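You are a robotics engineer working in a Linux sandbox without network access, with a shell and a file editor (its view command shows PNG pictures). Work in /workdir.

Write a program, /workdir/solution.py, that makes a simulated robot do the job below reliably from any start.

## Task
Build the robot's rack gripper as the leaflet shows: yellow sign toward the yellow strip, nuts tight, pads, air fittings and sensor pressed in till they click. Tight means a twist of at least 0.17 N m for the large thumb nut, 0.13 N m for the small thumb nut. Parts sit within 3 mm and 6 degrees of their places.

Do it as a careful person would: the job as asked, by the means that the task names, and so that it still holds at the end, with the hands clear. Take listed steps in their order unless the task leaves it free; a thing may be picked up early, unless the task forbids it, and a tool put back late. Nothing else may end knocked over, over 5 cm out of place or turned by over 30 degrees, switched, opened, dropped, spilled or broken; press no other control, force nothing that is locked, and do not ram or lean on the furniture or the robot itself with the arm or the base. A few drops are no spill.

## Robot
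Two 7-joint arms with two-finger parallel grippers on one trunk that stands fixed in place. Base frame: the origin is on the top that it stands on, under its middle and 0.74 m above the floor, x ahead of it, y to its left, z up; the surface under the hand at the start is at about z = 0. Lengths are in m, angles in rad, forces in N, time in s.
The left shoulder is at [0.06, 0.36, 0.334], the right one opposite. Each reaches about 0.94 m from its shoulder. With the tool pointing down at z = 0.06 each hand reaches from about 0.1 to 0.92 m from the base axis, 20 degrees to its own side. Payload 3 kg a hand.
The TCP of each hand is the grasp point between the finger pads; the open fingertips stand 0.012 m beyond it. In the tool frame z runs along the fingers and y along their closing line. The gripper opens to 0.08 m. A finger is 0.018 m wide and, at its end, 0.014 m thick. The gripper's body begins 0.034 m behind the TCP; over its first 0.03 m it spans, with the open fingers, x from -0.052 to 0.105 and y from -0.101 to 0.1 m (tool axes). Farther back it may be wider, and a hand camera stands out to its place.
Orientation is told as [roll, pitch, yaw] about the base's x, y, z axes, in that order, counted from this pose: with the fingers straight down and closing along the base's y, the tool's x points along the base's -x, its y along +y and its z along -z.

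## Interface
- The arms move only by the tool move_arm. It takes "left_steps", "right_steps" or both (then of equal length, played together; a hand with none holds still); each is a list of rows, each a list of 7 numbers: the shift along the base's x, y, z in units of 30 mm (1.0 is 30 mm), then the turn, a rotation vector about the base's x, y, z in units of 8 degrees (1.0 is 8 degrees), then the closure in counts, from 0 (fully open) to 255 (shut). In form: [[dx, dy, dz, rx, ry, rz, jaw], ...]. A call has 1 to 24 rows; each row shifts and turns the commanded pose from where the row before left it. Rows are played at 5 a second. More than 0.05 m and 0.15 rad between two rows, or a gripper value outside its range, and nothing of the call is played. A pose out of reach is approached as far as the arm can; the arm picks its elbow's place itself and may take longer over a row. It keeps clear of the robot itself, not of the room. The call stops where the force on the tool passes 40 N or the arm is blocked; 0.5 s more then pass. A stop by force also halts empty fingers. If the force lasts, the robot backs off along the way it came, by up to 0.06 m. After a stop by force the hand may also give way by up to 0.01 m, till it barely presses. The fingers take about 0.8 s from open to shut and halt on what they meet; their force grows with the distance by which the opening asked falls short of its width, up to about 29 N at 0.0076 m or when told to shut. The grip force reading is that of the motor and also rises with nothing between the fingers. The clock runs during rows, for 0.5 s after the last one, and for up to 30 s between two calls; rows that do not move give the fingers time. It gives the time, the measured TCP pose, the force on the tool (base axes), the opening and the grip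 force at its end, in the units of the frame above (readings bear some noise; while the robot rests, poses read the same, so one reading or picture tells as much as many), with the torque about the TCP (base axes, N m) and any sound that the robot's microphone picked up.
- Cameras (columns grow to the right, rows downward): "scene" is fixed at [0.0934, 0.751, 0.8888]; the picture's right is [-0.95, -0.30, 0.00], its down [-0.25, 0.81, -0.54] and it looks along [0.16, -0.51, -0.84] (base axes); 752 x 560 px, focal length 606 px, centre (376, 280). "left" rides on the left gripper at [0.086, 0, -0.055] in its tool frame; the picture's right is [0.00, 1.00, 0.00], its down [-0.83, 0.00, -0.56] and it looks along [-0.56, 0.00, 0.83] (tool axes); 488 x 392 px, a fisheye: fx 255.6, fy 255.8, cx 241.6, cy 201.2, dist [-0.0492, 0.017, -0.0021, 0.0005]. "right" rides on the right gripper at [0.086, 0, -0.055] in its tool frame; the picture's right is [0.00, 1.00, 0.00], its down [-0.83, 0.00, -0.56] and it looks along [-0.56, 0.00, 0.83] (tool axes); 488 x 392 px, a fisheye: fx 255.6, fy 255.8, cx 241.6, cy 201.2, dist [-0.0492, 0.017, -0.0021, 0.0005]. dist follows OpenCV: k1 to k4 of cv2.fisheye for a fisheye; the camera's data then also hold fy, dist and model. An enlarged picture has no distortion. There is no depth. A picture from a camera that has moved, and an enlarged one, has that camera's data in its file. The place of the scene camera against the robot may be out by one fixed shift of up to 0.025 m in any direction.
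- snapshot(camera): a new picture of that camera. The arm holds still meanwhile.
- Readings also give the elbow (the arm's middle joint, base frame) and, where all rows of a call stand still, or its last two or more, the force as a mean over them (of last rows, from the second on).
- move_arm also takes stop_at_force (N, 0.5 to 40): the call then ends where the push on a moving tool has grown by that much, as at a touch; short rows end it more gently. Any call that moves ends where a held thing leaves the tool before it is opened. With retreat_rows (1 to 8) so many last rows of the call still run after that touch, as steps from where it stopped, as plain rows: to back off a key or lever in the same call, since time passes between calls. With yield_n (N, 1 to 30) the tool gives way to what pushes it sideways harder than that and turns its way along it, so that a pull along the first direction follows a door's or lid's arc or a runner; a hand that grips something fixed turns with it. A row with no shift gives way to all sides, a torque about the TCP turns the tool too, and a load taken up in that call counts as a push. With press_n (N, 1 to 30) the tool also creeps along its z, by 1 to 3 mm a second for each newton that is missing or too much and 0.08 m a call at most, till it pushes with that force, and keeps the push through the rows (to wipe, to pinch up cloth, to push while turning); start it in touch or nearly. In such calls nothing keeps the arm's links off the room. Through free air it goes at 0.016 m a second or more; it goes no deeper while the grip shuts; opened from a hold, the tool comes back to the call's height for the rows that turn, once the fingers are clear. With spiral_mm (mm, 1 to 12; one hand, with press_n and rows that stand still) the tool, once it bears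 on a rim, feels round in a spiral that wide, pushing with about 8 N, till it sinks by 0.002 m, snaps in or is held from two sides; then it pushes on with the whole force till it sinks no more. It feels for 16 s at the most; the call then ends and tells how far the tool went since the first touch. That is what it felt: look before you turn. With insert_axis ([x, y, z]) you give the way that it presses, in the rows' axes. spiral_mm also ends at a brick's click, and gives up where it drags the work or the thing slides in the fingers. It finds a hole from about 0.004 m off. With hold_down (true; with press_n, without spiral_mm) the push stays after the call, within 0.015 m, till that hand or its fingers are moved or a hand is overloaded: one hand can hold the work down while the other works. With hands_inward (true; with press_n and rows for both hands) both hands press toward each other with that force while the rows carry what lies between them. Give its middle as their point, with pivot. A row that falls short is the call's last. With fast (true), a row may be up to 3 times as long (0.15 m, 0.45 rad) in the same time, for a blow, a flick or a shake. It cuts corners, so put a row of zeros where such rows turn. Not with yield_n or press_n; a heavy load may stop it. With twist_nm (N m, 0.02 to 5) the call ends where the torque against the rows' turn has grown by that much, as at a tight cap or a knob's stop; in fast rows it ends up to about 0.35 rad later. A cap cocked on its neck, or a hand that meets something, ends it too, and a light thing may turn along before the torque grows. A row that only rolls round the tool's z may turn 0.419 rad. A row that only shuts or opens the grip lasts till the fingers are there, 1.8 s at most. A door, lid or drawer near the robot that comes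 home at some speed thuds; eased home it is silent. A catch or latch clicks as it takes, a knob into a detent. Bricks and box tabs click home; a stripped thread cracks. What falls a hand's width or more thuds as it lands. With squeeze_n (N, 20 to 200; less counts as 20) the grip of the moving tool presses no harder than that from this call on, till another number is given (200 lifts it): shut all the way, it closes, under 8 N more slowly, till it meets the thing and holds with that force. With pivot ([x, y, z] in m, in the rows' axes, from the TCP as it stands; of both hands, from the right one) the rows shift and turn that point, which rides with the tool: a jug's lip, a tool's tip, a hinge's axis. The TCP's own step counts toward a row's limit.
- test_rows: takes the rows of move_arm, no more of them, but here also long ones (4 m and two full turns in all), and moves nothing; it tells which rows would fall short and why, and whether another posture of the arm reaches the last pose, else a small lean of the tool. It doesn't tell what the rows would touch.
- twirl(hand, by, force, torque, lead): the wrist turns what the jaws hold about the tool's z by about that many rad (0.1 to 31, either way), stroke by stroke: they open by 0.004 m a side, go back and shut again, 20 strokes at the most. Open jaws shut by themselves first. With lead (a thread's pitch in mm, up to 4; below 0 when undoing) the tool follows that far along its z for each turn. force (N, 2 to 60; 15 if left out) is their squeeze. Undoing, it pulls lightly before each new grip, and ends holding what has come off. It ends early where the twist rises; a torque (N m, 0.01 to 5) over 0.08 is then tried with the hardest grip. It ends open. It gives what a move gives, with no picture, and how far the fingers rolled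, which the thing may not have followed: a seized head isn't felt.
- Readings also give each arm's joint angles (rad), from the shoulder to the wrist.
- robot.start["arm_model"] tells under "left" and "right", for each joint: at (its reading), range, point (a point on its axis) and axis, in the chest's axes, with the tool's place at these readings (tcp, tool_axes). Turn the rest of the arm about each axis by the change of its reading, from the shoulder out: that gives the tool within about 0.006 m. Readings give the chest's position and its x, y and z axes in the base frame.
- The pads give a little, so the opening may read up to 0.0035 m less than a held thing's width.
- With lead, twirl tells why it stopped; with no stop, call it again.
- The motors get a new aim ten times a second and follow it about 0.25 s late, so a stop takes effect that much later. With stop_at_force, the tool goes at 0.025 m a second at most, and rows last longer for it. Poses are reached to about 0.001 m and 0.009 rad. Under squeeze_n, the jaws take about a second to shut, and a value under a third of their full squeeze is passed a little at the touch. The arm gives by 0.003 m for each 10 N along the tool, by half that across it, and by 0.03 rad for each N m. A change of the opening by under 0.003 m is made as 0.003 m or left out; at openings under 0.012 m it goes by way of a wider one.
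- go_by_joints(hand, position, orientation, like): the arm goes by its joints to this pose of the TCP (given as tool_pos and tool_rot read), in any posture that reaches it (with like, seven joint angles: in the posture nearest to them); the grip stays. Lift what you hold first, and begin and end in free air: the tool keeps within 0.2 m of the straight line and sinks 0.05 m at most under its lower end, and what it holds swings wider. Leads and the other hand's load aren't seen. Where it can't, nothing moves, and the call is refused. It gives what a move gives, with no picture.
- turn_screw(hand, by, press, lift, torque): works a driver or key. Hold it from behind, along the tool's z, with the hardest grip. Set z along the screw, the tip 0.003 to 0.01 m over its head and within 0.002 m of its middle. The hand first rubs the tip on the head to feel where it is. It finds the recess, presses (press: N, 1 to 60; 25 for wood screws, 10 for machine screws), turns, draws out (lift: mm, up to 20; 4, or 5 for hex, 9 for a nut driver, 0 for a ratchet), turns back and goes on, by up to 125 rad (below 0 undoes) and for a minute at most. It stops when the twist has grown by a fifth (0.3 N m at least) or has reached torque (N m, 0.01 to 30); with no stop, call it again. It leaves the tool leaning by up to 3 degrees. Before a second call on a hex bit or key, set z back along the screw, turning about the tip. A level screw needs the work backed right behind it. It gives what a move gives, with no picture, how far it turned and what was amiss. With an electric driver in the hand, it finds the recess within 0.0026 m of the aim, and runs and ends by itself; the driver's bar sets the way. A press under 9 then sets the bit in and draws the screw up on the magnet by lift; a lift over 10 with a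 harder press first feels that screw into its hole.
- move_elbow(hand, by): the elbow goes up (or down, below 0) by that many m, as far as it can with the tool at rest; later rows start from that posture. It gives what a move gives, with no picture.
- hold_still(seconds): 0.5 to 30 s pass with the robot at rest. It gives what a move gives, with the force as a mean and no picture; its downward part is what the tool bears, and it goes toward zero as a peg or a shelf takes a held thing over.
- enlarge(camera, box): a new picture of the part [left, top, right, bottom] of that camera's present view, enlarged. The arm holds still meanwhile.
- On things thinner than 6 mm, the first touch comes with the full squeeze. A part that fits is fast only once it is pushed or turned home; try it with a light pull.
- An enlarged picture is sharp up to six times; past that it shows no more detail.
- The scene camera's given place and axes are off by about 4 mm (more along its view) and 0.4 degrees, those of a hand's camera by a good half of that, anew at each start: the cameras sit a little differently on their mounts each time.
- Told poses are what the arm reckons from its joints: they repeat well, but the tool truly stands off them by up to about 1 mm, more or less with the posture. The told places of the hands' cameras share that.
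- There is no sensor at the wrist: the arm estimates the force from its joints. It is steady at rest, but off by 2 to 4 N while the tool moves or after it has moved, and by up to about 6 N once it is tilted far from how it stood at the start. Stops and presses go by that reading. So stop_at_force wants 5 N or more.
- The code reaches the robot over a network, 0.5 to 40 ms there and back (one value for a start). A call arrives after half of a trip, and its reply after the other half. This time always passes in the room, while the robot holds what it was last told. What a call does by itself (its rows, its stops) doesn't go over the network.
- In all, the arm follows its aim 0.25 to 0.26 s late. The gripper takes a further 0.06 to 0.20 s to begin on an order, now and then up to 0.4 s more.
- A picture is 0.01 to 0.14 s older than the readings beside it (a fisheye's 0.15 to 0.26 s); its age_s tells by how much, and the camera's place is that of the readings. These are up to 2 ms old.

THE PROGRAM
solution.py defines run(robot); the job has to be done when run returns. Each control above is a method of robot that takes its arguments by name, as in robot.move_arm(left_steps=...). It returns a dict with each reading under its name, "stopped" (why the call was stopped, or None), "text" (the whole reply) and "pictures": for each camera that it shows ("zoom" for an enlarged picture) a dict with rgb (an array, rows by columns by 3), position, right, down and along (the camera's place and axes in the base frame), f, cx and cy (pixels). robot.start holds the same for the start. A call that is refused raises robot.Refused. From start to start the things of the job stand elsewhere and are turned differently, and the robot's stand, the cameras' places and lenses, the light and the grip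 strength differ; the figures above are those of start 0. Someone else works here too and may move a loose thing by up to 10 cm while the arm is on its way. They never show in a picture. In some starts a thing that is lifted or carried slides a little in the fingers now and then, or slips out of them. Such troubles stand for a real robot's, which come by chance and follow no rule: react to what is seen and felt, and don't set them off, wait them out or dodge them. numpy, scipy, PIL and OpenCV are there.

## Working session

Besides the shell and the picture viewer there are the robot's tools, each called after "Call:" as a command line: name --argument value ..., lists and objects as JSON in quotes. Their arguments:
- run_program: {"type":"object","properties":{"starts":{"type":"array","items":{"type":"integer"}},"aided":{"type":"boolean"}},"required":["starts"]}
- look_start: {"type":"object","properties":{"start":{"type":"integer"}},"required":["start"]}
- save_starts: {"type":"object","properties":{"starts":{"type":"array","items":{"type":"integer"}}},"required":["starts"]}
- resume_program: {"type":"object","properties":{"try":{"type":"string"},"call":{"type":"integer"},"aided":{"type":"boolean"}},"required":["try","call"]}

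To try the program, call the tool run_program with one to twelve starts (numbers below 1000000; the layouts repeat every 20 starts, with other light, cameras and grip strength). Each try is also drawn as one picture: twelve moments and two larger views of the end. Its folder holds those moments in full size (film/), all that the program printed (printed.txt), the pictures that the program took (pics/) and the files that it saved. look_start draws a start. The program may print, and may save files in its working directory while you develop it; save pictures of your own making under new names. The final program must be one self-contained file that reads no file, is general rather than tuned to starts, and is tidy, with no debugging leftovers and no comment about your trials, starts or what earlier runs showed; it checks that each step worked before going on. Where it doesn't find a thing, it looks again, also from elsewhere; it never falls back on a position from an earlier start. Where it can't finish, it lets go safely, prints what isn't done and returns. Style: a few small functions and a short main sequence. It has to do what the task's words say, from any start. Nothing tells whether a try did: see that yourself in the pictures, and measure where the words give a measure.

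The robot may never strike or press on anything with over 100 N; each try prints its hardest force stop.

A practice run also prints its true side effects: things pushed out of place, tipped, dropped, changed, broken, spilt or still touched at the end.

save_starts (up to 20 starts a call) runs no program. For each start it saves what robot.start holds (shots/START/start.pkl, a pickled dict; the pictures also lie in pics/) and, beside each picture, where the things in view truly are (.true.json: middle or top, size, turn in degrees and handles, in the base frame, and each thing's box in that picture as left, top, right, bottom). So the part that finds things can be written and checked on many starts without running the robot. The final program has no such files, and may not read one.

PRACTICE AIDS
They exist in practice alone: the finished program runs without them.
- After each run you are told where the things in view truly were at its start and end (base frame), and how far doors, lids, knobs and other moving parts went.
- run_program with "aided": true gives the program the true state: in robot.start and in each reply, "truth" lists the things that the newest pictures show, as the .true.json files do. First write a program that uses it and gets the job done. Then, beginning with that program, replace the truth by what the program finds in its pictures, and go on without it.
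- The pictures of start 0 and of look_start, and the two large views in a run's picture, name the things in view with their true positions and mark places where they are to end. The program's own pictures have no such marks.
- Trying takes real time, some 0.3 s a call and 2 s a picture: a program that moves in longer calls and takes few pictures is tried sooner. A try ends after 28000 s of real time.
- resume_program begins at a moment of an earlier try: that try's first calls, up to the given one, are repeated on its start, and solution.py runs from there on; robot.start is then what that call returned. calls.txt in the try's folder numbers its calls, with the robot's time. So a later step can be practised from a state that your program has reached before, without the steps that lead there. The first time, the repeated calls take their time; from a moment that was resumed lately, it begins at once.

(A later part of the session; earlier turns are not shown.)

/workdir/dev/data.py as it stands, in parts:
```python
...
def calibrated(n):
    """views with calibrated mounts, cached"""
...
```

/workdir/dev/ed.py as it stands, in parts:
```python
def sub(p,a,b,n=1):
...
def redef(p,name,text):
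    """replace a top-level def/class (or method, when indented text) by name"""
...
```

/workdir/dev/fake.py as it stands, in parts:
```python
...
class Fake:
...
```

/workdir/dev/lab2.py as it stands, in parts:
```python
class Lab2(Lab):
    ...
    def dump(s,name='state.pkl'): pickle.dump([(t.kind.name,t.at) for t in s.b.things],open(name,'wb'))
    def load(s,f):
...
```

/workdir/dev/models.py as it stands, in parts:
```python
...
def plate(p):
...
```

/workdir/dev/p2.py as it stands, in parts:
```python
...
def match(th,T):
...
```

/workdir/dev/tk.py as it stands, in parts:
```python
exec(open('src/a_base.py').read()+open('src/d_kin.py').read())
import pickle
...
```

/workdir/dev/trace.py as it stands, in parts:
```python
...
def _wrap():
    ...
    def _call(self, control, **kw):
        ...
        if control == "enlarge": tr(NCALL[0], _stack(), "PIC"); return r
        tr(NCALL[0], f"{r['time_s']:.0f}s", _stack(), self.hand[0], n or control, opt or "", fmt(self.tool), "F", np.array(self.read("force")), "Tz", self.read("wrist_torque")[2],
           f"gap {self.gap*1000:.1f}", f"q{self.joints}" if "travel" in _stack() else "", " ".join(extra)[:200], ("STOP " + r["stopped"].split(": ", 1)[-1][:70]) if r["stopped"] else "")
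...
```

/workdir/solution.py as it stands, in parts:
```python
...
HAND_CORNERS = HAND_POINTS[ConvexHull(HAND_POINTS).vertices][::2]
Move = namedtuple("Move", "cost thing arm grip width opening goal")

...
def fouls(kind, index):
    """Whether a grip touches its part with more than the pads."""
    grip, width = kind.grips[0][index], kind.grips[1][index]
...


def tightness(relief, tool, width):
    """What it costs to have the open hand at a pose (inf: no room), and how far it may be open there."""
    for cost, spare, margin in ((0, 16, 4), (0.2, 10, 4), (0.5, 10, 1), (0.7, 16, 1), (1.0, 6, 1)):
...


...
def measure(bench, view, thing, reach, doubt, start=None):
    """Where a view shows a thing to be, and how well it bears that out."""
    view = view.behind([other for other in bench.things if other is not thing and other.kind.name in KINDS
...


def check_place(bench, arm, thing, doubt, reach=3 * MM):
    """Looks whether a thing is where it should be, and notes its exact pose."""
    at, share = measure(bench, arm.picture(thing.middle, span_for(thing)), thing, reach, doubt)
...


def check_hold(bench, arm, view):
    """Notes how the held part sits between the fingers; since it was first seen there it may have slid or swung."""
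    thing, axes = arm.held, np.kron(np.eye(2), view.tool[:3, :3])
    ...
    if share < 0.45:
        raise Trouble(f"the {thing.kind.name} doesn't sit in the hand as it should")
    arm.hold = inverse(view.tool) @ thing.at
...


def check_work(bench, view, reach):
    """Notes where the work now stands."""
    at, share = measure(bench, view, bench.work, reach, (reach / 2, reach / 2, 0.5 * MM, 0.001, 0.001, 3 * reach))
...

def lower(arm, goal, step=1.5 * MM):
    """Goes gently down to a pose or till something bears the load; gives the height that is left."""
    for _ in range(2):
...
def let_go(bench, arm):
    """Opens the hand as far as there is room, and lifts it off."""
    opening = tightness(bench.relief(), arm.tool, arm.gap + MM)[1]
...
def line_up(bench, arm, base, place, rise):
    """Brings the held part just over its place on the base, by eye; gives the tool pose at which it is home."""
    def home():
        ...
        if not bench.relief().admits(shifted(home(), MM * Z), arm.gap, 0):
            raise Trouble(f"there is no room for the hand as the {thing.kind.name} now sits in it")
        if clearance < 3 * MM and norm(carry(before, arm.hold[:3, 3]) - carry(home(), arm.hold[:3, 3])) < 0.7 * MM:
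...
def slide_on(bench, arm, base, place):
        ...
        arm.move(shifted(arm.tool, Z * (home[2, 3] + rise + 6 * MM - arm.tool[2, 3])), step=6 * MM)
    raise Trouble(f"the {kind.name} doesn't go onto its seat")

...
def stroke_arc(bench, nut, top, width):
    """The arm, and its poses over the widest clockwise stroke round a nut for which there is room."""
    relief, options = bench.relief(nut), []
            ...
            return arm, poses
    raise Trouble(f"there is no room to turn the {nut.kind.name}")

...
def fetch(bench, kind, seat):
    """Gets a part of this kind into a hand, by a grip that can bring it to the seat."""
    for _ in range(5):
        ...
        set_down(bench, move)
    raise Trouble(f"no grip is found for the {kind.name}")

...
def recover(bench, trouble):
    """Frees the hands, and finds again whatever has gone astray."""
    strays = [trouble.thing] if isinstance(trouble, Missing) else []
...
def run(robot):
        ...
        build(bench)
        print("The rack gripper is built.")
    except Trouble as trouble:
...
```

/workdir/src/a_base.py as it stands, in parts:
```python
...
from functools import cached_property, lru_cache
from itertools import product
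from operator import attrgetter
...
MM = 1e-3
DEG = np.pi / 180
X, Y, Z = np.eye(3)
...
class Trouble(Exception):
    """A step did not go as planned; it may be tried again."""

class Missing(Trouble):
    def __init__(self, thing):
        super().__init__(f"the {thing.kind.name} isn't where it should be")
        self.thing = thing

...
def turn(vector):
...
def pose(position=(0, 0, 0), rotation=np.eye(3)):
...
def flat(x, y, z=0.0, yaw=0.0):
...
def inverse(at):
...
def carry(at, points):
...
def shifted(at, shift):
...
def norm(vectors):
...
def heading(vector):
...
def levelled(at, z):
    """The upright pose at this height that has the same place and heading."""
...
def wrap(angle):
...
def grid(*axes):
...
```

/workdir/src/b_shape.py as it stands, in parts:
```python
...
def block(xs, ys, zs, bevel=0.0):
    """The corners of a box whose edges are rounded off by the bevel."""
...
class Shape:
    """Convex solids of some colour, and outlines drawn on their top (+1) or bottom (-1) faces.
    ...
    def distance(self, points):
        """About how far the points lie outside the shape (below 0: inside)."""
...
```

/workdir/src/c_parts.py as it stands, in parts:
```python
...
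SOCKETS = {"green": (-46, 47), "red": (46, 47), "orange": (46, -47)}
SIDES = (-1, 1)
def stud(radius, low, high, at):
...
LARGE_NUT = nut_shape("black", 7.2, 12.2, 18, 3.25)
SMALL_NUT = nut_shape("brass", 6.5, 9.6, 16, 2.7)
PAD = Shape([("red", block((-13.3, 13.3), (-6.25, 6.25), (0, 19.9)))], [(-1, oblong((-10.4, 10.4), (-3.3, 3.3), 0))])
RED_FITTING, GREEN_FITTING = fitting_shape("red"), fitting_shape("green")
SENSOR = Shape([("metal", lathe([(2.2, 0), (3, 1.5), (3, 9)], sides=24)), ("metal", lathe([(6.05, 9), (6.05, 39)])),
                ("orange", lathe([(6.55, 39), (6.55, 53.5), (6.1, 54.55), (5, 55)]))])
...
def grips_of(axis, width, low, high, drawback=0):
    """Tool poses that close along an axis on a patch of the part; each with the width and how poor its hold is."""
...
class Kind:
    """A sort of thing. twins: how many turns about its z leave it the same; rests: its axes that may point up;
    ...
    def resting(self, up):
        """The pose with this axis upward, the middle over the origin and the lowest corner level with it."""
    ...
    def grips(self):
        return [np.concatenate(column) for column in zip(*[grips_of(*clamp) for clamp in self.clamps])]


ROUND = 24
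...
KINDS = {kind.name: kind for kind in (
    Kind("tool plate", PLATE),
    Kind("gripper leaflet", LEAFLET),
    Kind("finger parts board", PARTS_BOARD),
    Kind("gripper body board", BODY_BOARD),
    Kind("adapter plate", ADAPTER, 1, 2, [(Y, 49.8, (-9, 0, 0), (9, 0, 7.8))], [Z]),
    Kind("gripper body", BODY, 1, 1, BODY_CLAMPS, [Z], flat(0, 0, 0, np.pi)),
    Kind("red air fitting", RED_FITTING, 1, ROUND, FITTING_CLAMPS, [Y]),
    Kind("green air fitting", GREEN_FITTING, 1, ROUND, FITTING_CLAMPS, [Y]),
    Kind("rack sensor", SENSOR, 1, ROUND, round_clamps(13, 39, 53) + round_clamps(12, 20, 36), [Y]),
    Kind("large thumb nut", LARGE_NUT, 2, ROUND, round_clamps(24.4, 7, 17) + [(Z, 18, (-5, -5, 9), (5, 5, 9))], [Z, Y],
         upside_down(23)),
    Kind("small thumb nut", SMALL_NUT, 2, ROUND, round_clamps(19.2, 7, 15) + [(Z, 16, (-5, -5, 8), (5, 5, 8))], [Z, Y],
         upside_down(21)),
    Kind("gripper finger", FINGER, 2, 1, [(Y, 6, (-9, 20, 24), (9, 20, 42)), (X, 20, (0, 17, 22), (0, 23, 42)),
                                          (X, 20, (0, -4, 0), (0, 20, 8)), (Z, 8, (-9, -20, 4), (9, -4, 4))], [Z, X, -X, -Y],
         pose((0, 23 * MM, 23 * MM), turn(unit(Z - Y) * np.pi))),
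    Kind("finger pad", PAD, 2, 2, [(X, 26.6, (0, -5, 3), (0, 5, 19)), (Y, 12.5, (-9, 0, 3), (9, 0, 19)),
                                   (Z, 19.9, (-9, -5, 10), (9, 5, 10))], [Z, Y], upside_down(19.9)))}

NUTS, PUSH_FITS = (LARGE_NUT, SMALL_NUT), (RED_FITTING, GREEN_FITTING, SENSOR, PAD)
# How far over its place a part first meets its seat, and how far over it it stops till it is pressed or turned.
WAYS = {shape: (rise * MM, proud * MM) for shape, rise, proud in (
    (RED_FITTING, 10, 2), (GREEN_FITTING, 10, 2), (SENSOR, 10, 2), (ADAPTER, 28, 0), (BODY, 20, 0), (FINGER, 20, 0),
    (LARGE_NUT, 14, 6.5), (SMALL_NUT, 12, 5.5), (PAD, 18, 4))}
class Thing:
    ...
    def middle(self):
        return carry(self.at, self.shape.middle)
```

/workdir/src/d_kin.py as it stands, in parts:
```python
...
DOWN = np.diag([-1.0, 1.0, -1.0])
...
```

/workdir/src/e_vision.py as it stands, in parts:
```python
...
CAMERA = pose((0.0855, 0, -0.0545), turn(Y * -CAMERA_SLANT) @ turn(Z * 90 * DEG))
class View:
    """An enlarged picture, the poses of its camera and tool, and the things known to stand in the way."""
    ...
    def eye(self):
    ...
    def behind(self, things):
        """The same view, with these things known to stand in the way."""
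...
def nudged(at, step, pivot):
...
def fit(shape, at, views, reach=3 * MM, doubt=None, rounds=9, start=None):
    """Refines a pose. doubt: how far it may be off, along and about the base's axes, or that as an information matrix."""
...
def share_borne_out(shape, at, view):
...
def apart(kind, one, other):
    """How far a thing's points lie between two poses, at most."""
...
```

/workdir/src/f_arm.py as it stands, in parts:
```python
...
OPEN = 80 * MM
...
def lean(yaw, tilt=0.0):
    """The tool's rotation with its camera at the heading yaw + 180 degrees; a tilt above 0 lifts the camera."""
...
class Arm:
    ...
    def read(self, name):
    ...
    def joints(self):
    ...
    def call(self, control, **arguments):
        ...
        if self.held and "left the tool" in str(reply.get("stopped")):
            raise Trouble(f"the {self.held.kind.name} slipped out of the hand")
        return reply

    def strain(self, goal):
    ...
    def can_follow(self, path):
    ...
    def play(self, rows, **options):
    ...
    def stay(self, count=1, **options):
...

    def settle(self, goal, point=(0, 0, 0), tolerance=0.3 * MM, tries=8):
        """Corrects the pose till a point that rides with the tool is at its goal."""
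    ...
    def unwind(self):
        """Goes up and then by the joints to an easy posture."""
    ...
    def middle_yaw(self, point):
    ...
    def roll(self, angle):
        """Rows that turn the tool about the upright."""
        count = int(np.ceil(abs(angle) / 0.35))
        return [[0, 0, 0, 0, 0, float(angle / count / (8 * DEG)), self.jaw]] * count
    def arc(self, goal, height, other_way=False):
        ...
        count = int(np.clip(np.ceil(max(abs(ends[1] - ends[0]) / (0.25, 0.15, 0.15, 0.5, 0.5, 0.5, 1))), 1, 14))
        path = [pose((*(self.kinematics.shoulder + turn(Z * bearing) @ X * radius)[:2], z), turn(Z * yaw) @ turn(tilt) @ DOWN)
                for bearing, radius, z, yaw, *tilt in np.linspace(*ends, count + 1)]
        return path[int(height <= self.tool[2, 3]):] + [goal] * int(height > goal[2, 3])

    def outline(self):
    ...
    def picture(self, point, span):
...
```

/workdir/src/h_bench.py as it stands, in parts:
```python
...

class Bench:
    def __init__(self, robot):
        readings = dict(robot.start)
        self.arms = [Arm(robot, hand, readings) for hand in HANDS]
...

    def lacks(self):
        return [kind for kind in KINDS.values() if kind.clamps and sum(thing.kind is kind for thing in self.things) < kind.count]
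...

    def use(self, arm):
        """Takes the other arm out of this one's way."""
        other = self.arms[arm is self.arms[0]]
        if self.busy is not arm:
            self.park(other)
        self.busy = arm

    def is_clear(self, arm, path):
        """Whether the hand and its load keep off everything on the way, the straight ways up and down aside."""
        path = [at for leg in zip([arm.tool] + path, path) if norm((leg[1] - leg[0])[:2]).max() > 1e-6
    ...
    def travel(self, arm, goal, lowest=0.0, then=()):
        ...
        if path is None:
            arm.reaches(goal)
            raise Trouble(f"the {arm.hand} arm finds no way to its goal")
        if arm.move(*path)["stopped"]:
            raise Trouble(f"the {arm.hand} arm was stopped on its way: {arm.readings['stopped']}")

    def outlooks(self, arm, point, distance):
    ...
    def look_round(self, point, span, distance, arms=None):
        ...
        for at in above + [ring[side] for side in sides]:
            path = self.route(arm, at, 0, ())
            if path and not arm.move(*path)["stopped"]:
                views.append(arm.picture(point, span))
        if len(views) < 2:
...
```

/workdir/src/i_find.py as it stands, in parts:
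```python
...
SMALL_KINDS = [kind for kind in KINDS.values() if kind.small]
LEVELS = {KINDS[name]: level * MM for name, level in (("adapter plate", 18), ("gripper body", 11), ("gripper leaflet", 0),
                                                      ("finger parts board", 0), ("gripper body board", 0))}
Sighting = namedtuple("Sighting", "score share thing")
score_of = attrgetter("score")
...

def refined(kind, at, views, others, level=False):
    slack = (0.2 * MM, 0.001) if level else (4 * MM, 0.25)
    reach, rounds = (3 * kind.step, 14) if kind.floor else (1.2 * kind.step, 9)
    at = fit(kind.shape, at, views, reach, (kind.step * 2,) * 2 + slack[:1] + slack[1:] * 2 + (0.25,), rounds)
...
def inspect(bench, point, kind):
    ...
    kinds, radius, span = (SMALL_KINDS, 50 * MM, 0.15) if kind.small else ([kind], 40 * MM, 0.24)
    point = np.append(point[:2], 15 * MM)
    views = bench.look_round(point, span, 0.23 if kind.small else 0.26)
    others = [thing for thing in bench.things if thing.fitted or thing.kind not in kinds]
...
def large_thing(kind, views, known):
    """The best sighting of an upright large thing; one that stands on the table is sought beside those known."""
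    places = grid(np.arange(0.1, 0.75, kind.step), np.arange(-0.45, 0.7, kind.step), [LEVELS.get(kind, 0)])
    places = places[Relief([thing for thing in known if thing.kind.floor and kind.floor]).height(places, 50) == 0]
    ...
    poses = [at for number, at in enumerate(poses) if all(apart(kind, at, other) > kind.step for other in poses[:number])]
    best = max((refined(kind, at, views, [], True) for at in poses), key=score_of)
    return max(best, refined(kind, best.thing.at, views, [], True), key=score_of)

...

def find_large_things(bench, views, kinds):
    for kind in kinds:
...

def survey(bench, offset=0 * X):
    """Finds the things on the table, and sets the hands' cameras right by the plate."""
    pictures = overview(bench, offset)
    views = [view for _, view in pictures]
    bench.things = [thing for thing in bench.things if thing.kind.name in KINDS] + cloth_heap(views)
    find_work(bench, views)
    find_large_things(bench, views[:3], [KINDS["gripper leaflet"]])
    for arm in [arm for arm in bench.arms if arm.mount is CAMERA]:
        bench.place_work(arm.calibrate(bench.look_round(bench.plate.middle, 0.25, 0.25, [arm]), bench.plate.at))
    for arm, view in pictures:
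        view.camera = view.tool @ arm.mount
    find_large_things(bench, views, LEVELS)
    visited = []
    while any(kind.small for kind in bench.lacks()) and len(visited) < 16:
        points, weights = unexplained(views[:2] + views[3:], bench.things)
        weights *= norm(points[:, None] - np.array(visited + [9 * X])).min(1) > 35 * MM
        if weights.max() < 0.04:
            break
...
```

```bash
cd /workdir; cp -r src /workdir/dev/src_023; cat > src/j_plan.py <<'E'


# ---------------------------------------------------------------- choosing a grip

HAND_CORNERS = HAND_POINTS[ConvexHull(HAND_POINTS).vertices][::2]
STEEPEST = 62 * DEG
REGRIP_COST = 0.6
Move = namedtuple("Move", "cost thing arm grip width opening goal")
cost_of = attrgetter("cost")


def tilt_of(tools):
    return np.arccos(np.clip(-tools[..., 2, 2], -1, 1))


def roughly_clear(relief, tools, widths):
    tips = grid((-9 * MM, 9 * MM), SIDES, [12 * MM]) * (1 + Y * (np.reshape(widths, (-1, 1, 1)) / 2 + 8 * MM - 1))
    return (relief.room(carry(tools, tips), 1) > 0.6 * MM) & (relief.room(carry(tools, HAND_CORNERS), 4) > 2 * MM)


@lru_cache(maxsize=None)
def fouls(kind, index):
    """Whether a grip touches its part with more than the pads."""
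    grip, width = kind.grips[0][index], kind.grips[1][index]
    for points, gap in ((jaw_points(width + 1.6 * MM), 0), (HAND_POINTS, 3 * MM)):
        points = carry(grip, points)
        points = points[norm(points - kind.shape.middle) < kind.shape.radius + gap]
        if len(points) and kind.shape.distance(points).min() < gap:
            return True
    return False


def tightness(relief, tool, width):
    """What it costs to have the open hand at a pose (inf: no room), and how far it may be open there."""
    for cost, spare, margin in ((0, 16, 4), (0.2, 10, 4), (0.5, 10, 1), (0.7, 16, 1), (1.0, 6, 1)):
        opening = max(width + spare * MM, 13 * MM)
        if relief.admits(tool, opening, margin):
            return cost, opening
    return np.inf, None


def candidates(bench, thing, stances):
    """Grips that may do, the most promising first: the cost so far, the grip's number and the row of its goals."""
    grips, widths, flaws = thing.kind.grips
    picks = thing.at @ grips
    usable = np.nonzero((tilt_of(picks) < STEEPEST) & (abs(picks[:, 2, 1]) < 0.6))[0]
    usable = usable[roughly_clear(bench.relief(), picks[usable], widths[usable] + 2 * MM)]
    costs = flaws[usable] + tilt_of(picks[usable]) ** 2 + 3 * abs(picks[usable, 2, 1])
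    found = []
    for row, goals in enumerate(stances):
        places = goals[0] @ grips[usable]
        fine = (tilt_of(places) < STEEPEST) & (abs(places[:, 2, 1]) < 0.2)
        fine[fine] = carry(places[fine], HAND_CORNERS)[..., 2].min(-1) > 2 * MM
        found += zip((costs + tilt_of(places) ** 2 + 3 * abs(places[:, 2, 1]))[fine], usable[fine], repeat(row))
    return sorted(found)


def best_moves(bench, thing, stances, extras=0.0, count=1):
    """The easiest ways to take a thing to the best few of some goals, each under the number of its column.
    stances: rows of goals that differ by yaw and shift only; extras: what each column costs on top."""
    here, rest, best = bench.relief(), bench.relief(thing), {}
    extras, reached = np.broadcast_to(extras, stances.shape[1]), np.full(stances.shape[1] + count, np.inf)
    for cost, index, row in candidates(bench, thing, stances)[:6000]:
        limit = np.sort(reached)[count - 1]
        allowance = np.minimum(reached[:-count], limit) - extras - cost - 0.04 * min(limit, 4) - 0.04
        if allowance.max() < 0.2 * min(cost, 1):
            break
        grip, width = thing.kind.grips[0][index], thing.kind.grips[1][index]
        pick, places = thing.at @ grip, stances[row] @ grip
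        strains = {arm: arm.strain(pick) + 0.2 * (arm is not bench.busy) for arm in bench.arms}
        if min(strains.values()) >= allowance.max() or fouls(thing.kind, index) or not rest.admits(pick, width):
            continue
        cramp, opening = tightness(here, pick, width)
        ways = [(cramp + strain + arm.strain(places[column]), column, arm)
                for column in np.nonzero(roughly_clear(rest, places, width))[0]
                for arm, strain in strains.items() if cramp + strain < allowance[column]]
        ways = sorted((way for way in ways if way[0] < allowance[way[1]]), key=lambda way: way[0] + extras[way[1]])
        for effort, column, arm in ways[:12]:
            total = cost + effort + extras[column] + tightness(rest, places[column], width)[0]
            if total < reached[column]:
                reached[column], best[column] = total, Move(total, thing, arm, grip, width, opening, stances[row, column])
    return best


def free_spots(bench, thing):
    """Level poses on a few bare places of the table, where a thing may be laid down with room round it."""
    relief, spots, size = bench.relief(thing), [], round(thing.shape.radius / MM)
    points = grid(np.arange(0.22, 0.6, 0.02), np.arange(-0.36, 0.56, 0.02), [0])
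    poses = shifted(pose(rotation=turn(np.arange(12)[:, None] * 30 * DEG * Z)), points[:, None])
    footprint = thing.shape.cloud[::5] if not thing.kind.small else Z[None]
    bare = relief.height(carry(poses, footprint), 35 if thing.kind.small else 10).max(-1) == 0
    crowding = 10 * relief.height(points, size + 55) + 5 * relief.height(points, 110) + 2 * abs(points[:, 0] - 0.42)
    for number in np.argsort(crowding + norm(points - bench.plate.middle) + norm(points - thing.middle) / 2):
        if len(spots) < 3 and bare[number].any() and all(norm(points[number] - points[spot]) > 0.08 for spot in spots):
            spots.append(number)
    return poses[spots][bare[spots]]


def stances_at(spots, kind, up):
    return spots @ kind.resting(up) @ kind.twins[:1 if up[2] else None, None]


def plan_regrips(bench, thing, seat):
    """Moves that lay a thing down in the open; they count half, but include the cost of going on to the seat."""
    spots, lying, anchors, moves = free_spots(bench, thing), thing.at, [(0, 1, seat)], []
    for up in thing.kind.rests if len(spots) else ():
        stances, onward = stances_at(spots, thing.kind, up), np.full(len(spots), 6.0)
        for cost, weight, thing.at in anchors[:2]:
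            for column, move in best_moves(bench, thing, stances, count=5).items():
                onward[column] = min(onward[column], cost + weight * move.cost)
        anchors.append((onward.min() + REGRIP_COST, 0.5, stances[0, onward.argmin()]))
        thing.at = lying
        found = best_moves(bench, thing, stances, 2 * (onward + REGRIP_COST)).values()
        moves += [move._replace(cost=move.cost / 2) for move in found]
        if any(move.cost < anchors[1][0] + 1.5 for move in moves):
            break
    return moves


def plan_clearing(bench, things):
    """Moves that take a small neighbour of these things away."""
    near = [other for other in bench.things if other.kind.small and not other.fitted and other not in things
            and any(norm(other.middle - thing.middle) < 0.08 for thing in things)]
    return [move._replace(cost=move.cost + 60 * min(norm(other.middle - thing.middle) for thing in things))
            for other in near for spots in [free_spots(bench, other)] if len(spots) for up in other.kind.rests
            for move in best_moves(bench, other, stances_at(spots, other.kind, up)).values()]


def next_move(bench, kind, seat, patient):
    """The best move that brings a part of this kind to the seat or, with patience, makes that easier."""
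    things = bench.loose(kind)
    if not things:
        raise Missing(Thing(kind, seat))
    for _ in range(6):
        moves = [move for thing in things for move in best_moves(bench, thing, (seat @ kind.twins)[None]).values()]
        if not moves or patient and min(map(cost_of, moves)) > 1.6:
            moves += [move for thing in things for move in plan_regrips(bench, thing, seat)]
        move = min(moves or plan_clearing(bench, things), key=cost_of, default=None)
        if move and bench.reaches(move.arm, move.thing.at @ move.grip, move.goal @ move.grip):
            return move
    raise Trouble(f"no grip is found for the {kind.name}")
E
cat > src/k_skills.py <<'E'


# ---------------------------------------------------------------- taking a part and putting it somewhere

SLIPS = [np.zeros(6)] + [side * np.array(slip) for side in SIDES
                         for slip in ((3 * MM, 0, 0, 0, 0, 0), (0, 0, 3 * MM, 0, 0, 0), (0, 0, 0, 0, 0.25, 0))]


def span_for(thing):
    return min(0.2, max(0.07, 3 * thing.shape.radius))


def hover(bench, arm, tool, least=30 * MM, over=0.0):
    """The pose straight over another at which the hand and its load are well clear of everything and of a height."""
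    points = carry(tool, arm.outline())
    return shifted(tool, Z * max(least, 10 * MM - min(bench.relief().room(points, 7), points[:, 2].min() - over)))


def lift(bench, arm, least=30 * MM):
    arm.move(hover(bench, arm, arm.tool, least), step=12 * MM)


def measure(bench, view, thing, reach, doubt, start=None):
    """Where a view shows a thing to be, and how well it bears that out."""
    view = view.behind([other for other in bench.things if other is not thing and other.kind.name in KINDS
                        and not (other.fitted and thing is bench.work)])
    at = fit(thing.shape, thing.at, [view], reach, doubt, start=start)
    return at, share_borne_out(thing.shape, at, view)


def check_place(bench, arm, thing, doubt, reach=3 * MM):
    """Looks whether a thing is where it should be, and notes its exact pose."""
    at, share = measure(bench, arm.picture(thing.middle, span_for(thing)), thing, reach, doubt)
    if share < 0.42:
        raise Missing(thing)
    thing.at = at


def check_hold(bench, arm, view=None):
    """Notes how the held part sits between the fingers; since it was first seen there it may have slid or swung."""
    thing, first = arm.held, arm.first_hold is None
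    view = view or arm.picture(carry(arm.tool @ arm.hold, thing.shape.middle), span_for(thing))
    axes = np.kron(np.eye(2), view.tool[:3, :3])
    latest, thing.at = view.tool @ arm.hold, view.tool @ (arm.hold if first else arm.first_hold)
    spread = axes @ np.diag([MM if first else 0.4 * MM, 0.5 * MM, 0.8 * MM, 0.03, 0.1, 0.03]) ** 2 @ axes.T
    spread[2, 2] += (0 if first else 1.5 * MM) ** 2
    fits = [measure(bench, view, thing, 2 * MM, np.linalg.inv(spread), nudged(latest, axes @ slip, view.tool[:3, 3]))
            for slip in SLIPS]
    thing.at, share = fits[np.argmax([share + 0.05 * (number == 0) for number, (_, share) in enumerate(fits)])]
    if share < 0.45:
        raise Trouble(f"the {thing.kind.name} doesn't sit in the hand as it should")
    arm.hold = inverse(view.tool) @ thing.at
    arm.first_hold = arm.hold if first else arm.first_hold


def check_work(bench, view, reach):
    """Notes where the work now stands."""
    at, share = measure(bench, view, bench.work, reach, (reach / 2, reach / 2, 0.5 * MM, 0.001, 0.001, 3 * reach))
    if share < 0.5:
        raise Missing(bench.plate)
    bench.place_work(at)


def lower(arm, goal, step=1.5 * MM):
    """Goes gently down to a pose or till something bears the load; gives the height that is left."""
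    for _ in range(2):
        if (arm.tool - goal)[2, 3] > 1.2 * MM:
            arm.move(shifted(goal, -2 * MM * Z), step=step, stop_at_force=9)
    return (arm.tool - goal)[2, 3]


def come_down(arm, tool, thing):
    """Lowers the open hand round a thing."""
    for step in (4 * MM, 2 * MM):
        if not arm.move(tool, step=step, stop_at_force=12)["stopped"] or (arm.tool - tool)[2, 3] < 2 * MM:
            return arm.settle(tool, tolerance=0.7 * MM, tries=2)
    raise Missing(thing)


def shut_on(arm, thing, width):
    opening = arm.gap
    arm.grip(0)
    if not -4 * MM < arm.gap - width < 2 * MM:
        arm.grip(opening)
        raise Missing(thing)


def take(bench, move):
    arm, thing = move.arm, move.thing
    bench.use(arm)
    arm.grip(move.opening)
    bench.travel(arm, hover(bench, arm, thing.at @ move.grip, over=thing.top), SAFE_HEIGHT, [thing.at @ move.grip])
    check_place(bench, arm, thing, (2 * MM, 2 * MM, 0.7 * MM) + (0.03 if thing.kind.small else 0.005,) * 2 + (0.05,))
    come_down(arm, thing.at @ move.grip, thing)
    shut_on(arm, thing, move.width)
    seen = inverse(arm.tool) @ thing.at
    arm.held, arm.origin = thing, arm.tool
    arm.hold, arm.first_hold = shifted(seen, -Y * (seen @ move.grip)[1, 3]), None
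    lift(bench, arm)
    check_hold(bench, arm)


def let_go(bench, arm):
    """Opens the hand as far as there is room, and lifts it off."""
    opening = tightness(bench.relief(), arm.tool, arm.gap + MM)[1]
    arm.release()
    arm.grip(opening or max(arm.gap + 7 * MM, 13 * MM))
    lift(bench, arm)


def set_down(bench, move):
    arm, tool = move.arm, move.goal @ inverse(move.arm.hold)
    bench.travel(arm, hover(bench, arm, tool, 25 * MM), then=[tool])
    check_hold(bench, arm)
    tool = move.goal @ inverse(arm.hold)
    arm.move(shifted(tool, 8 * MM * Z), step=12 * MM)
    lower(arm, tool)
    let_go(bench, arm)
    move.thing.at = move.goal


def put_back(bench, arm):
    """Lays what the hand holds where it was taken from."""
    lift(bench, arm)
    bench.travel(arm, hover(bench, arm, arm.origin), then=[arm.origin])
    arm.move(shifted(arm.origin, 10 * MM * Z), step=4 * MM, stop_at_force=12)
    lower(arm, arm.origin)
    let_go(bench, arm)


def line_up(bench, arm, base, place, rise):
    """Brings the held part just over its place on the base, by eye; gives the tool pose at which it is home."""
    def home():
        return base.at @ place @ inverse(arm.hold)

    thing = arm.held
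    above = hover(bench, arm, shifted(home(), Z * rise), 15 * MM, bench.work.top)
    bench.travel(arm, above, then=[home()])
    check_work(bench, arm.picture(bench.plate.middle, 0.24), 6 * MM)
    for clearance in (8 * MM, 2 * MM, 2 * MM):
        before = home()
        arm.move(shifted(before, Z * (rise + clearance)), step=12 * MM)
        view = arm.picture(carry(base.at @ place, Z * (rise + thing.shape.middle[2] / 2)), span_for(thing) + 0.02)
        check_hold(bench, arm, view)
        check_work(bench, view, 2 * MM)
        if base is not bench.plate:
            base.at = levelled(measure(bench, view, base, MM, (0.5 * MM,) * 3 + (0.001, 0.001, 0.01))[0], base.at[2, 3])
        if not bench.relief().admits(shifted(home(), MM * Z), arm.gap, 0):
            raise Trouble(f"there is no room for the hand as the {thing.kind.name} now sits in it")
        if clearance < 3 * MM and norm(carry(before, arm.hold[:3, 3]) - carry(home(), arm.hold[:3, 3])) < 0.7 * MM:
            break
    arm.settle(shifted(home(), Z * (rise + MM)), arm.hold[:3, 3])
    return home()
E
cat > src/l_job.py <<'E'


# ---------------------------------------------------------------- fitting the parts

def slide_on(arm, goal):
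    """Lowers the held part into or over its seat as far as it goes by itself, feeling for the way if need be."""
    if lower(arm, goal) < 2.2 * MM:
        return True
    arm.stay(3, press_n=8, spiral_mm=4, insert_axis=[0, 0, -1])
    aside = (arm.tool - goal)[:3, 3] * (1, 1, 0)
    return norm(aside) < 4 * MM and lower(arm, shifted(goal, aside)) < 2.2 * MM


def press_home(arm, home):
    """Pushes straight down, harder and harder, till there is a click; without one, tries the part by a light pull."""
    for force in (28, 35):
        if arm.clicks == 0:
            arm.move(shifted(arm.tool, -16 * MM * Z), step=MM, stop_at_force=force - max(0.0, arm.read("force")[2]))
    if arm.clicks == 0:
        arm.move(shifted(arm.tool, 12 * MM * Z), step=MM, stop_at_force=10 + max(0.0, arm.read("force")[2]))
    return arm.clicks > 0 or (arm.tool - home)[2, 3] < 2 * MM and arm.read("force")[2] < -3


def put_on(bench, arm, base, place):
    """Sets the held part on its seat, and presses it in if it is a push fit."""
    kind, arm.clicks = arm.held.kind, 0
    rise, proud = WAYS[kind.shape]
    for _ in range(3):
        home = line_up(bench, arm, base, place, rise)
        if slide_on(arm, shifted(home, Z * proud)) and (kind.shape not in PUSH_FITS or press_home(arm, home)) or arm.clicks:
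            return let_go(bench, arm)
        arm.move(shifted(arm.tool, Z * (home[2, 3] + rise + 6 * MM - arm.tool[2, 3])), step=6 * MM)
    arm.shun(home)
    raise Trouble(f"the {kind.name} doesn't go onto its seat")


def stroke_arc(bench, nut, top, width):
    """The arm, and its poses over the widest clockwise stroke round a nut for which there is room."""
    relief, options = bench.relief(nut), []
    for arm, height in product(bench.arms, (1, 2.5, 4)):
        yaws = arm.middle_yaw(nut.middle) + np.arange(140, -141, -5) * DEG
        poses = [pose((*nut.at[:2, 3], top + height * MM), lean(yaw)) for yaw in yaws]
        costs = np.array([arm.strain(at) if relief.admits(at, width + 5 * MM) else np.inf for at in poses])
        costs += height / 20 + 0.2 * (arm is not bench.busy)
        options += [(costs[first:last].max() + 12 / (last - first), arm, poses[first:last])
                    for last in range(len(yaws) + 1) for first in range(max(0, last - 31), last - 4)]
    return min(options, key=lambda option: option[0])


def stroke(arm, nut, poses, width):
    """Grips a nut at the start of an arc and turns it to the end; gives the twist that the fingers then let go of."""
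    start, end = (heading(at[:, 0]) for at in (poses[0], poses[-1]))
    arm.play(arm.roll(wrap(start - heading(arm.tool[:, 0]))))
    shut_on(arm, nut, width)
    arm.play(arm.roll(wrap(end - start)))
    twist = arm.read("wrist_torque")[2]
    arm.grip(width + 5 * MM)
    return twist - arm.read("wrist_torque")[2]


def reach_for_nut(bench, nut, top, width):
    """Sets an open hand round a nut; gives the arm and the poses of its stroke."""
    for _ in range(8):
        cost, arm, poses = stroke_arc(bench, nut, top, width)
        if cost < np.inf and bench.reaches(arm, poses[0], poses[-1]):
            arm.grip(width + 5 * MM)
            bench.travel(arm, hover(bench, arm, poses[0], 20 * MM), then=poses[::3])
            check_place(bench, arm, nut, (MM, MM, 4 * MM, 0.03, 0.03, 0.01))
            come_down(arm, shifted(poses[0], (nut.at - poses[0])[:3, 3] * (1, 1, 0)), nut)
            return arm, poses
    raise Trouble(f"there is no room to turn the {nut.kind.name}")


def tighten(bench, nut, seat):
    """Turns a nut down, stroke by stroke, till it is at its seat and two strokes running end with enough twist."""
    width, height = np.ptp(nut.shape.corners, axis=0)[1:]
    arm, poses = reach_for_nut(bench, nut, seat[2, 3] + height, width)
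    twists = [0.0]
    for number in range(1, round(75 / (5 * DEG * (len(poses) - 1)))):
        twists.append(stroke(arm, nut, poses, width))
        tight = min(twists[-2:]) > TIGHT[nut.shape] + 0.05
        if tight or number % 10 == 0:
            check_place(bench, arm, nut, (0.3 * MM, 0.3 * MM, 4 * MM, 0.003, 0.003, 0.01))
        if tight and (nut.at - seat)[2, 3] < 2 * MM:
            return lift(bench, arm)
    raise Trouble(f"the {nut.kind.name} doesn't get tight")


def fetch(bench, kind, seat):
    """Gets a part of this kind into a hand, by a grip that can bring it to the seat."""
    for regrips in range(6):
        move = next_move(bench, kind, seat, regrips < 3)
        take(bench, move)
        if norm((move.goal - seat)[:3, 3]) < MM:
            return move
        set_down(bench, move)
    raise Trouble(f"the {kind.name} can't be brought into a handy stance")


def is_seated(part, seat):
    """Whether a part lies on its seat; a nut may still stand high on its stud."""
    proud = np.clip((part.at - seat)[2, 3], 0, WAYS[part.shape][1] + MM) * (part.shape in NUTS)
    return apart(part.kind, part.at, shifted(seat, Z * proud)) < 2.5 * MM


def mount(bench, kind, base, place):
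    """Takes a part to its place on a base; gives the part once a click or a picture shows that it is there."""
    move = fetch(bench, kind, base.at @ place)
    arm, part = move.arm, move.thing
    put_on(bench, arm, base, place @ kind.twins[norm((base.at @ place @ kind.twins - move.goal)[:, :3, 0]).argmin()])
    part.at = shifted(base.at @ place, Z * WAYS[kind.shape][1] * (kind.shape in NUTS))
    if kind.shape not in PUSH_FITS:
        check_place(bench, arm, part, (MM, MM, 3 * MM if kind.small else 0.5 * MM, 0.01, 0.01, 0.03))
        if not is_seated(part, base.at @ place):
            raise Missing(part)
    return part


def free_hands(bench):
    """Lays down what the hands hold and lifts them clear; gives the things that were in them."""
    things = [arm.held for arm in bench.arms if arm.held]
    for arm in bench.arms:
        if arm.held and arm.gap > 2 * MM:
            put_back(bench, arm)
        arm.release()
        lift(bench, arm, 0)
        arm.grip(OPEN / 2)
    return things


def recover(bench, trouble):
    """Frees the hands, and finds again whatever has gone astray."""
    strays = free_hands(bench) + ([trouble.thing] if isinstance(trouble, Missing) else [])
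    for thing in strays:
        if thing is not bench.plate:
            bench.forget([thing])
            inspect(bench, thing.middle, thing.kind)
    if bench.plate in strays or bench.lacks() or isinstance(trouble, Blocked):
        survey(bench, np.append(np.random.default_rng().uniform(-0.03, 0.03, 2), 0))


def persist(bench, step, *arguments):
    """Does a step, and after each mishap sets things right and tries it again."""
    mishap = None
    for _ in range(8):
        try:
            if mishap:
                recover(bench, mishap)
            return step(bench, *arguments)
        except Trouble as trouble:
            print(f"Mishap: {trouble}.")
            mishap = trouble
    raise mishap


def fasten(bench, kind, base, place):
    """Makes a part of this kind a part of the work."""
    seated = [part for part in bench.loose(kind) if kind.shape not in PUSH_FITS and is_seated(part, base.at @ place)]
    part = seated[0] if seated else mount(bench, kind, base, place)
    if kind.shape in NUTS:
        tighten(bench, part, base.at @ place)
    seat = base.at @ place
    part.at = seat if len(kind.twins) == ROUND else levelled(part.at, seat[2, 3])
    bench.add_to_work(part)
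    return part


def build(bench):
    """The leaflet's steps. A part's place on its base is given in mm."""
    def install(name, base, x, y, z, yaw=0.0):
        return persist(bench, fasten, KINDS[name], base, flat(x * MM, y * MM, z * MM, yaw))

    for name, colour in (("red air fitting", "red"), ("green air fitting", "green"), ("rack sensor", "orange")):
        install(name, bench.plate, *SOCKETS[colour], 25.5)
    install("adapter plate", bench.plate, 0, 0, 24.3)
    body = install("gripper body", bench.plate, 0, 0, 32.3)
    for side in SIDES:
        install("large thumb nut", bench.plate, 58 * side, 0, 38.3)
    fingers = [install("gripper finger", body, 0, 35 * side, 40, (1 - side) * 90 * DEG) for side in SIDES]
    for side in SIDES:
        install("small thumb nut", body, 0, 20 * side, 48)
    for finger in fingers:
        install("finger pad", finger, 0, 20, 30)


def withdraw(bench):
    free_hands(bench)
    for arm in bench.arms:
        bench.park(arm)


def run(robot):
    bench = Bench(robot)
    try:
        persist(bench, survey)
        build(bench)
        print("The rack gripper is built.")
    except Trouble as trouble:
        left = [kind.name for kind in KINDS.values() if kind.clamps and len(bench.fitted(kind)) < kind.count]
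        print(f"The rack gripper isn't finished, as {trouble}. Still to be fitted: {', '.join(left)}.")
    try:
        withdraw(bench)
    except Trouble as trouble:
        print(f"The hands aren't parked, as {trouble}.")
E
cat > /tmp/e.py <<'E'
exec(open('/workdir/dev/ed.py').read())
sub('src/a_base.py','from itertools import product','from itertools import product, repeat')
sub('src/a_base.py','''class Missing(Trouble):
    def __init__(self, thing):
        super().__init__(f"the {thing.kind.name} isn't where it should be")
''','''class Blocked(Trouble):
    """The arm met something that it didn't know of."""


class Missing(Trouble):
    def __init__(self, thing, what="isn't where it should be"):
        super().__init__(f"the {thing.kind.name} {what}")
''')
sub('src/c_parts.py','''        return [np.concatenate(column) for column in zip(*[grips_of(*clamp) for clamp in self.clamps])]
''','''        """Tool poses in the thing's frame, their widths and flaws; one flaw is that the camera sees it end on."""
        grips, widths, flaws = (np.concatenate(column) for column in zip(*[grips_of(*clamp) for clamp in self.clamps]))
        return grips, widths, flaws + (2.5 if self.plug else 0.8) * (grips[:, 2, 0] > 0.55)
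''')
sub('src/c_parts.py','''NUTS, PUSH_FITS = (LARGE_NUT, SMALL_NUT), (RED_FITTING, GREEN_FITTING, SENSOR, PAD)
''','''NUTS, PUSH_FITS = (LARGE_NUT, SMALL_NUT), (RED_FITTING, GREEN_FITTING, SENSOR, PAD)
TIGHT = {LARGE_NUT: 0.17, SMALL_NUT: 0.13}
''')
sub('src/c_parts.py','''        return carry(self.at, self.shape.middle)
''','''        return carry(self.at, self.shape.middle)

    @property
    def top(self):
        return carry(self.at, self.shape.corners)[:, 2].max()
''')
sub('src/f_arm.py','''            raise Trouble(f"the {self.held.kind.name} slipped out of the hand")
        return reply
''','''            raise Missing(self.release(), "slipped out of the hand")
        return reply

    def release(self):
        """Notes that the held thing is left where it now is."""
        thing, self.held = self.held, None
        if thing:
            thing.at = self.tool @ self.hold
        return thing
''')
redef('src/f_arm.py','reaches','''
    def shun(self, goal):
        self.misses.append(goal)
        self.strains.clear()

    def reaches(self, goal):
        if any(self.can_follow(self.arc(goal, 0.16, other_way)) for other_way in (False, True)):
            return True
        self.shun(goal)
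        return False
''')
sub('src/f_arm.py','tolerance=0.3 * MM, tries=8','tolerance=0.3 * MM, tries=4')
sub('src/f_arm.py','count = int(np.ceil(abs(angle) / 0.35))','count = int(abs(angle) / 0.38) + 1')
sub('src/f_arm.py','''        path = [pose((*(self.kinematics.shoulder + turn(Z * bearing) @ X * radius)[:2], z), turn(Z * yaw) @ turn(tilt) @ DOWN)
                for bearing, radius, z, yaw, *tilt in np.linspace(*ends, count + 1)]
''','''        path, farthest = [], max(self.tool[0, 3], goal[0, 3], 0.5)
        for bearing, radius, z, yaw, *tilt in np.linspace(*ends, count + 1):
            x, y, _ = self.kinematics.shoulder + turn(Z * bearing) @ X * radius
            path.append(pose((min(x, farthest), y, z), turn(Z * yaw) @ turn(tilt) @ DOWN))
''')
sub('src/h_bench.py','''

class Bench:''','''
WALL = Kind("wall", Shape([("white", block((0, 250), (-900, 900), (0, 900)))], spacing=100))
SAFE_HEIGHT = 0.11


class Bench:''')
sub('src/h_bench.py','''    def lacks(self):''','''    def fitted(self, kind):
        return [thing for thing in self.things if thing.kind is kind and thing.fitted]

    def lacks(self):''')
redef('src/h_bench.py','use','''
    def use(self, arm):
        """Takes the other arm out of this one's way, and this one out of a twisted posture."""
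        if self.busy is not arm:
            self.park(self.arms[arm is self.arms[0]])
        self.busy = arm
        if abs(arm.joints[2]) > 0.9 and not arm.held:
            arm.unwind()
''')
sub('src/h_bench.py','''            arm.reaches(goal)
            raise Trouble(f"the {arm.hand} arm finds no way to its goal")
        if arm.move(*path)["stopped"]:
            raise Trouble(f"the {arm.hand} arm was stopped on its way: {arm.readings['stopped']}")
''','''            arm.shun([goal, *then][-1])
            raise Trouble(f"the {arm.hand} arm finds no way to its goal")
        self.follow(arm, path)

    def follow(self, arm, path):
        if arm.move(*path)["stopped"]:
            arm.shun(path[-1])
            raise Blocked(f"the {arm.hand} arm was stopped on its way")
''')
sub('src/h_bench.py','''            path = self.route(arm, at, 0, ())
            if path and not arm.move(*path)["stopped"]:
                views''','''            path = self.route(arm, at, SAFE_HEIGHT, ())
            if path:
                self.follow(arm, path)
                views''')
sub('src/i_find.py','''LEVELS = {KINDS[name]: level * MM for name, level in (("adapter plate", 18), ("gripper body", 11), ("gripper leaflet", 0),
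                                                      ("finger parts board", 0), ("gripper body board", 0))}
''','''BOARD_LEVEL = 11 * MM
''')
sub('src/i_find.py','[LEVELS.get(kind, 0)])','[0 if kind.floor else BOARD_LEVEL])')
sub('src/i_find.py','''refined(kind, at, views, [], True) for at in poses''','''refined(kind, at, views, []) for at in poses''')
sub('src/i_find.py','''refined(kind, best.thing.at, views, [], True)''','''refined(kind, best.thing.at, views, [])''')
sub('src/i_find.py','''def refined(kind, at, views, others, level=False):
    slack = (0.2 * MM, 0.001) if level else (4 * MM, 0.25)
''','''def refined(kind, at, views, others):
    slack = (0.2 * MM, 0.001) if kind.floor else (4 * MM, 0.25)
''')
redef('src/i_find.py','find_large_things','''
def find_furniture(bench, views):
    """Finds the leaflet and the boards, and takes the wall to be right behind the farthest of them."""
    for name in ("gripper leaflet", "finger parts board", "gripper body board"):
        bench.forget(bench.loose(KINDS[name]) + bench.loose(WALL))
        _, share, thing = large_thing(KINDS[name], views[:3] if "leaflet" in name else views, bench.things)
        bench.things += [thing] * bool(share > 0.4)
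    ends = [carry(thing.at, thing.shape.corners)[:, 0].max() for thing in bench.things if thing.kind.name in KINDS]
    bench.things.append(Thing(WALL, flat(max(*ends, 0.68) + 10 * MM, 0)))


def find_large_parts(bench, views):
    kinds = [kind for kind in bench.lacks() if not kind.small]
    bench.things += [large_thing(kind, views, []).thing for kind in kinds]
    for kind in kinds:
        inspect(bench, bench.loose(kind)[0].middle, kind)


def find_small_parts(bench, views):
    """Inspects one unknown spot of the views after the other, till no small part is lacking."""
    visited = []
    while any(kind.small for kind in bench.lacks()) and len(visited) < 16:
        points, weights = unexplained(views, bench.things)
        weights *= norm(points[:, None] - np.array(visited + [9 * X])).min(1) > 35 * MM
        if weights.max() < 0.04:
            break
        near = points[(norm(points - points[weights.argmax()]) < 50 * MM) & (weights > min(0.1, 0.7 * weights.max()))]
        visited.append((near.min(0) + near.max(0)) / 2)
        inspect(bench, visited[-1], SMALL_KINDS[0])
''')
redef('src/i_find.py','survey','''
def survey(bench, offset=0 * X):
    """Finds the things on the table, and sets the hands' cameras right by the plate."""
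    pictures = overview(bench, offset)
    views = [view for _, view in pictures]
    bench.things = [thing for thing in bench.things if thing.kind.name in KINDS] + cloth_heap(views)
    find_work(bench, views)
    find_furniture(bench, views)
    for arm in [arm for arm in bench.arms if arm.mount is CAMERA]:
        bench.place_work(arm.calibrate(bench.look_round(bench.plate.middle, 0.25, 0.25, [arm]), bench.plate.at))
    for arm, view in pictures:
        view.camera = view.tool @ arm.mount
    for thing in [thing for thing in bench.things if thing.kind.floor and thing.kind.name in KINDS and not thing.fitted]:
        thing.at = refined(thing.kind, thing.at, views, []).thing.at
    find_large_parts(bench, views)
    find_small_parts(bench, views[:2] + views[3:])
''')
E
python3 /tmp/e.py; sed -n '/^def find_furniture/,$p' src/i_find.py | head -5; python3 -c "exec(open('/workdir/dev/load.py').read())"
```

```text
def find_furniture(bench, views):
    """Finds the leaflet and the boards, and takes the wall to be right behind the farthest of them."""
    for name in ("gripper leaflet", "finger parts board", "gripper body board"):
        bench.forget(bench.loose(KINDS[name]) + bench.loose(WALL))
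        _, share, thing = large_thing(KINDS[name], views[:3] if "leaflet" in name else views, bench.things)
```

```bash
cd /workdir; export OPENBLAS_NUM_THREADS=1; cat > /tmp/e.py <<'E'
exec(open('/workdir/dev/ed.py').read())
sub('src/i_find.py','''    point = np.append(point[:2], 15 * MM)
''','''    point = np.append(point[:2], min(0.7 * bench.relief().height(point, 6), 0.07) + 15 * MM)
''')
E
python3 /tmp/e.py; cat > dev/mkb.py <<'E'
_n=__name__; __name__='x'; exec(open('/workdir/dev/p2.py').read()); __name__=_n
for n in map(int,sys.argv[1:]):
    L,T,M=calibrated(n); b=Bench(Fake(n)); t0=time.time()
    U=[View(l['pic'],CAMERA,l['gap']) for l in L[:4]]; b.things+=cloth_heap(U); find_work(b,U); find_furniture(b,U); b.place_work(M['plateright'])
    V=[l['view'] for l in L[:4]]
    for thing in [thing for thing in b.things if thing.kind.floor and thing.kind.name in KINDS and not thing.fitted]:
        thing.at = refined(thing.kind, thing.at, V, []).thing.at
    s=f'{n} {time.time()-t0:.0f}s'
    for name in ('adapter plate','gripper body'):
        k=KINDS[name]; g=large_thing(k,V,[]); s+=f' | {name[:4]} guess {match(g.thing,T)[0]:.0f} {g.share:.2f}'
        W=[l['view'] for l in L if l['tag']==name]
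        b.things+=recognise([k],W,np.append(g.thing.middle[:2],.02),.04,list(b.things))
    for th in b.things:
        if th.kind.name in KINDS and not th.fitted:
            d,dt,t=match(th,T); s+=f" {th.kind.name[-8:-3]} {d:.1f}/{wrap(heading(th.at[:,0])-t['yaw']*DEG)/DEG:.0f}/{dt:.1f}"
    print(s,f'{time.time()-t0:.0f}s',flush=True)
    big=list(b.things)
    for tag in sorted({l['tag'] for l in L if l['tag'].startswith('spot')}):
        ls=[l for l in L if l['tag']==tag]
        if len(ls)<2: continue
        for th in recognise(SMALL_KINDS,[l['view'] for l in ls],np.array(ls[0]['point']),0.05,big):
            if not any(overlap(th,o) for o in b.things if o.kind.small): b.things.append(th)
    print('   lacks',[k.name for k in b.lacks()],len(b.things),f'{time.time()-t0:.0f}s',flush=True)
    pickle.dump([(t.kind.name,t.at,t.shape.recipe if t.kind.name=='cloth' else None) for t in b.things],open(f'/workdir/dev/b{n}.pkl','wb'))
E
(python3 dev/mkb.py 0 1 2 3 4 5 6 7 8 9 > /tmp/a.txt 2>&1 &  python3 dev/mkb.py 10 11 12 13 14 15 16 17 18 19 > /tmp/b.txt 2>&1; wait); cat /tmp/a.txt /tmp/b.txt
```

```text
Still running in the background as job /tmp/bash_jobs.1000/b240e8e1ef1c (pid 5394).
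```

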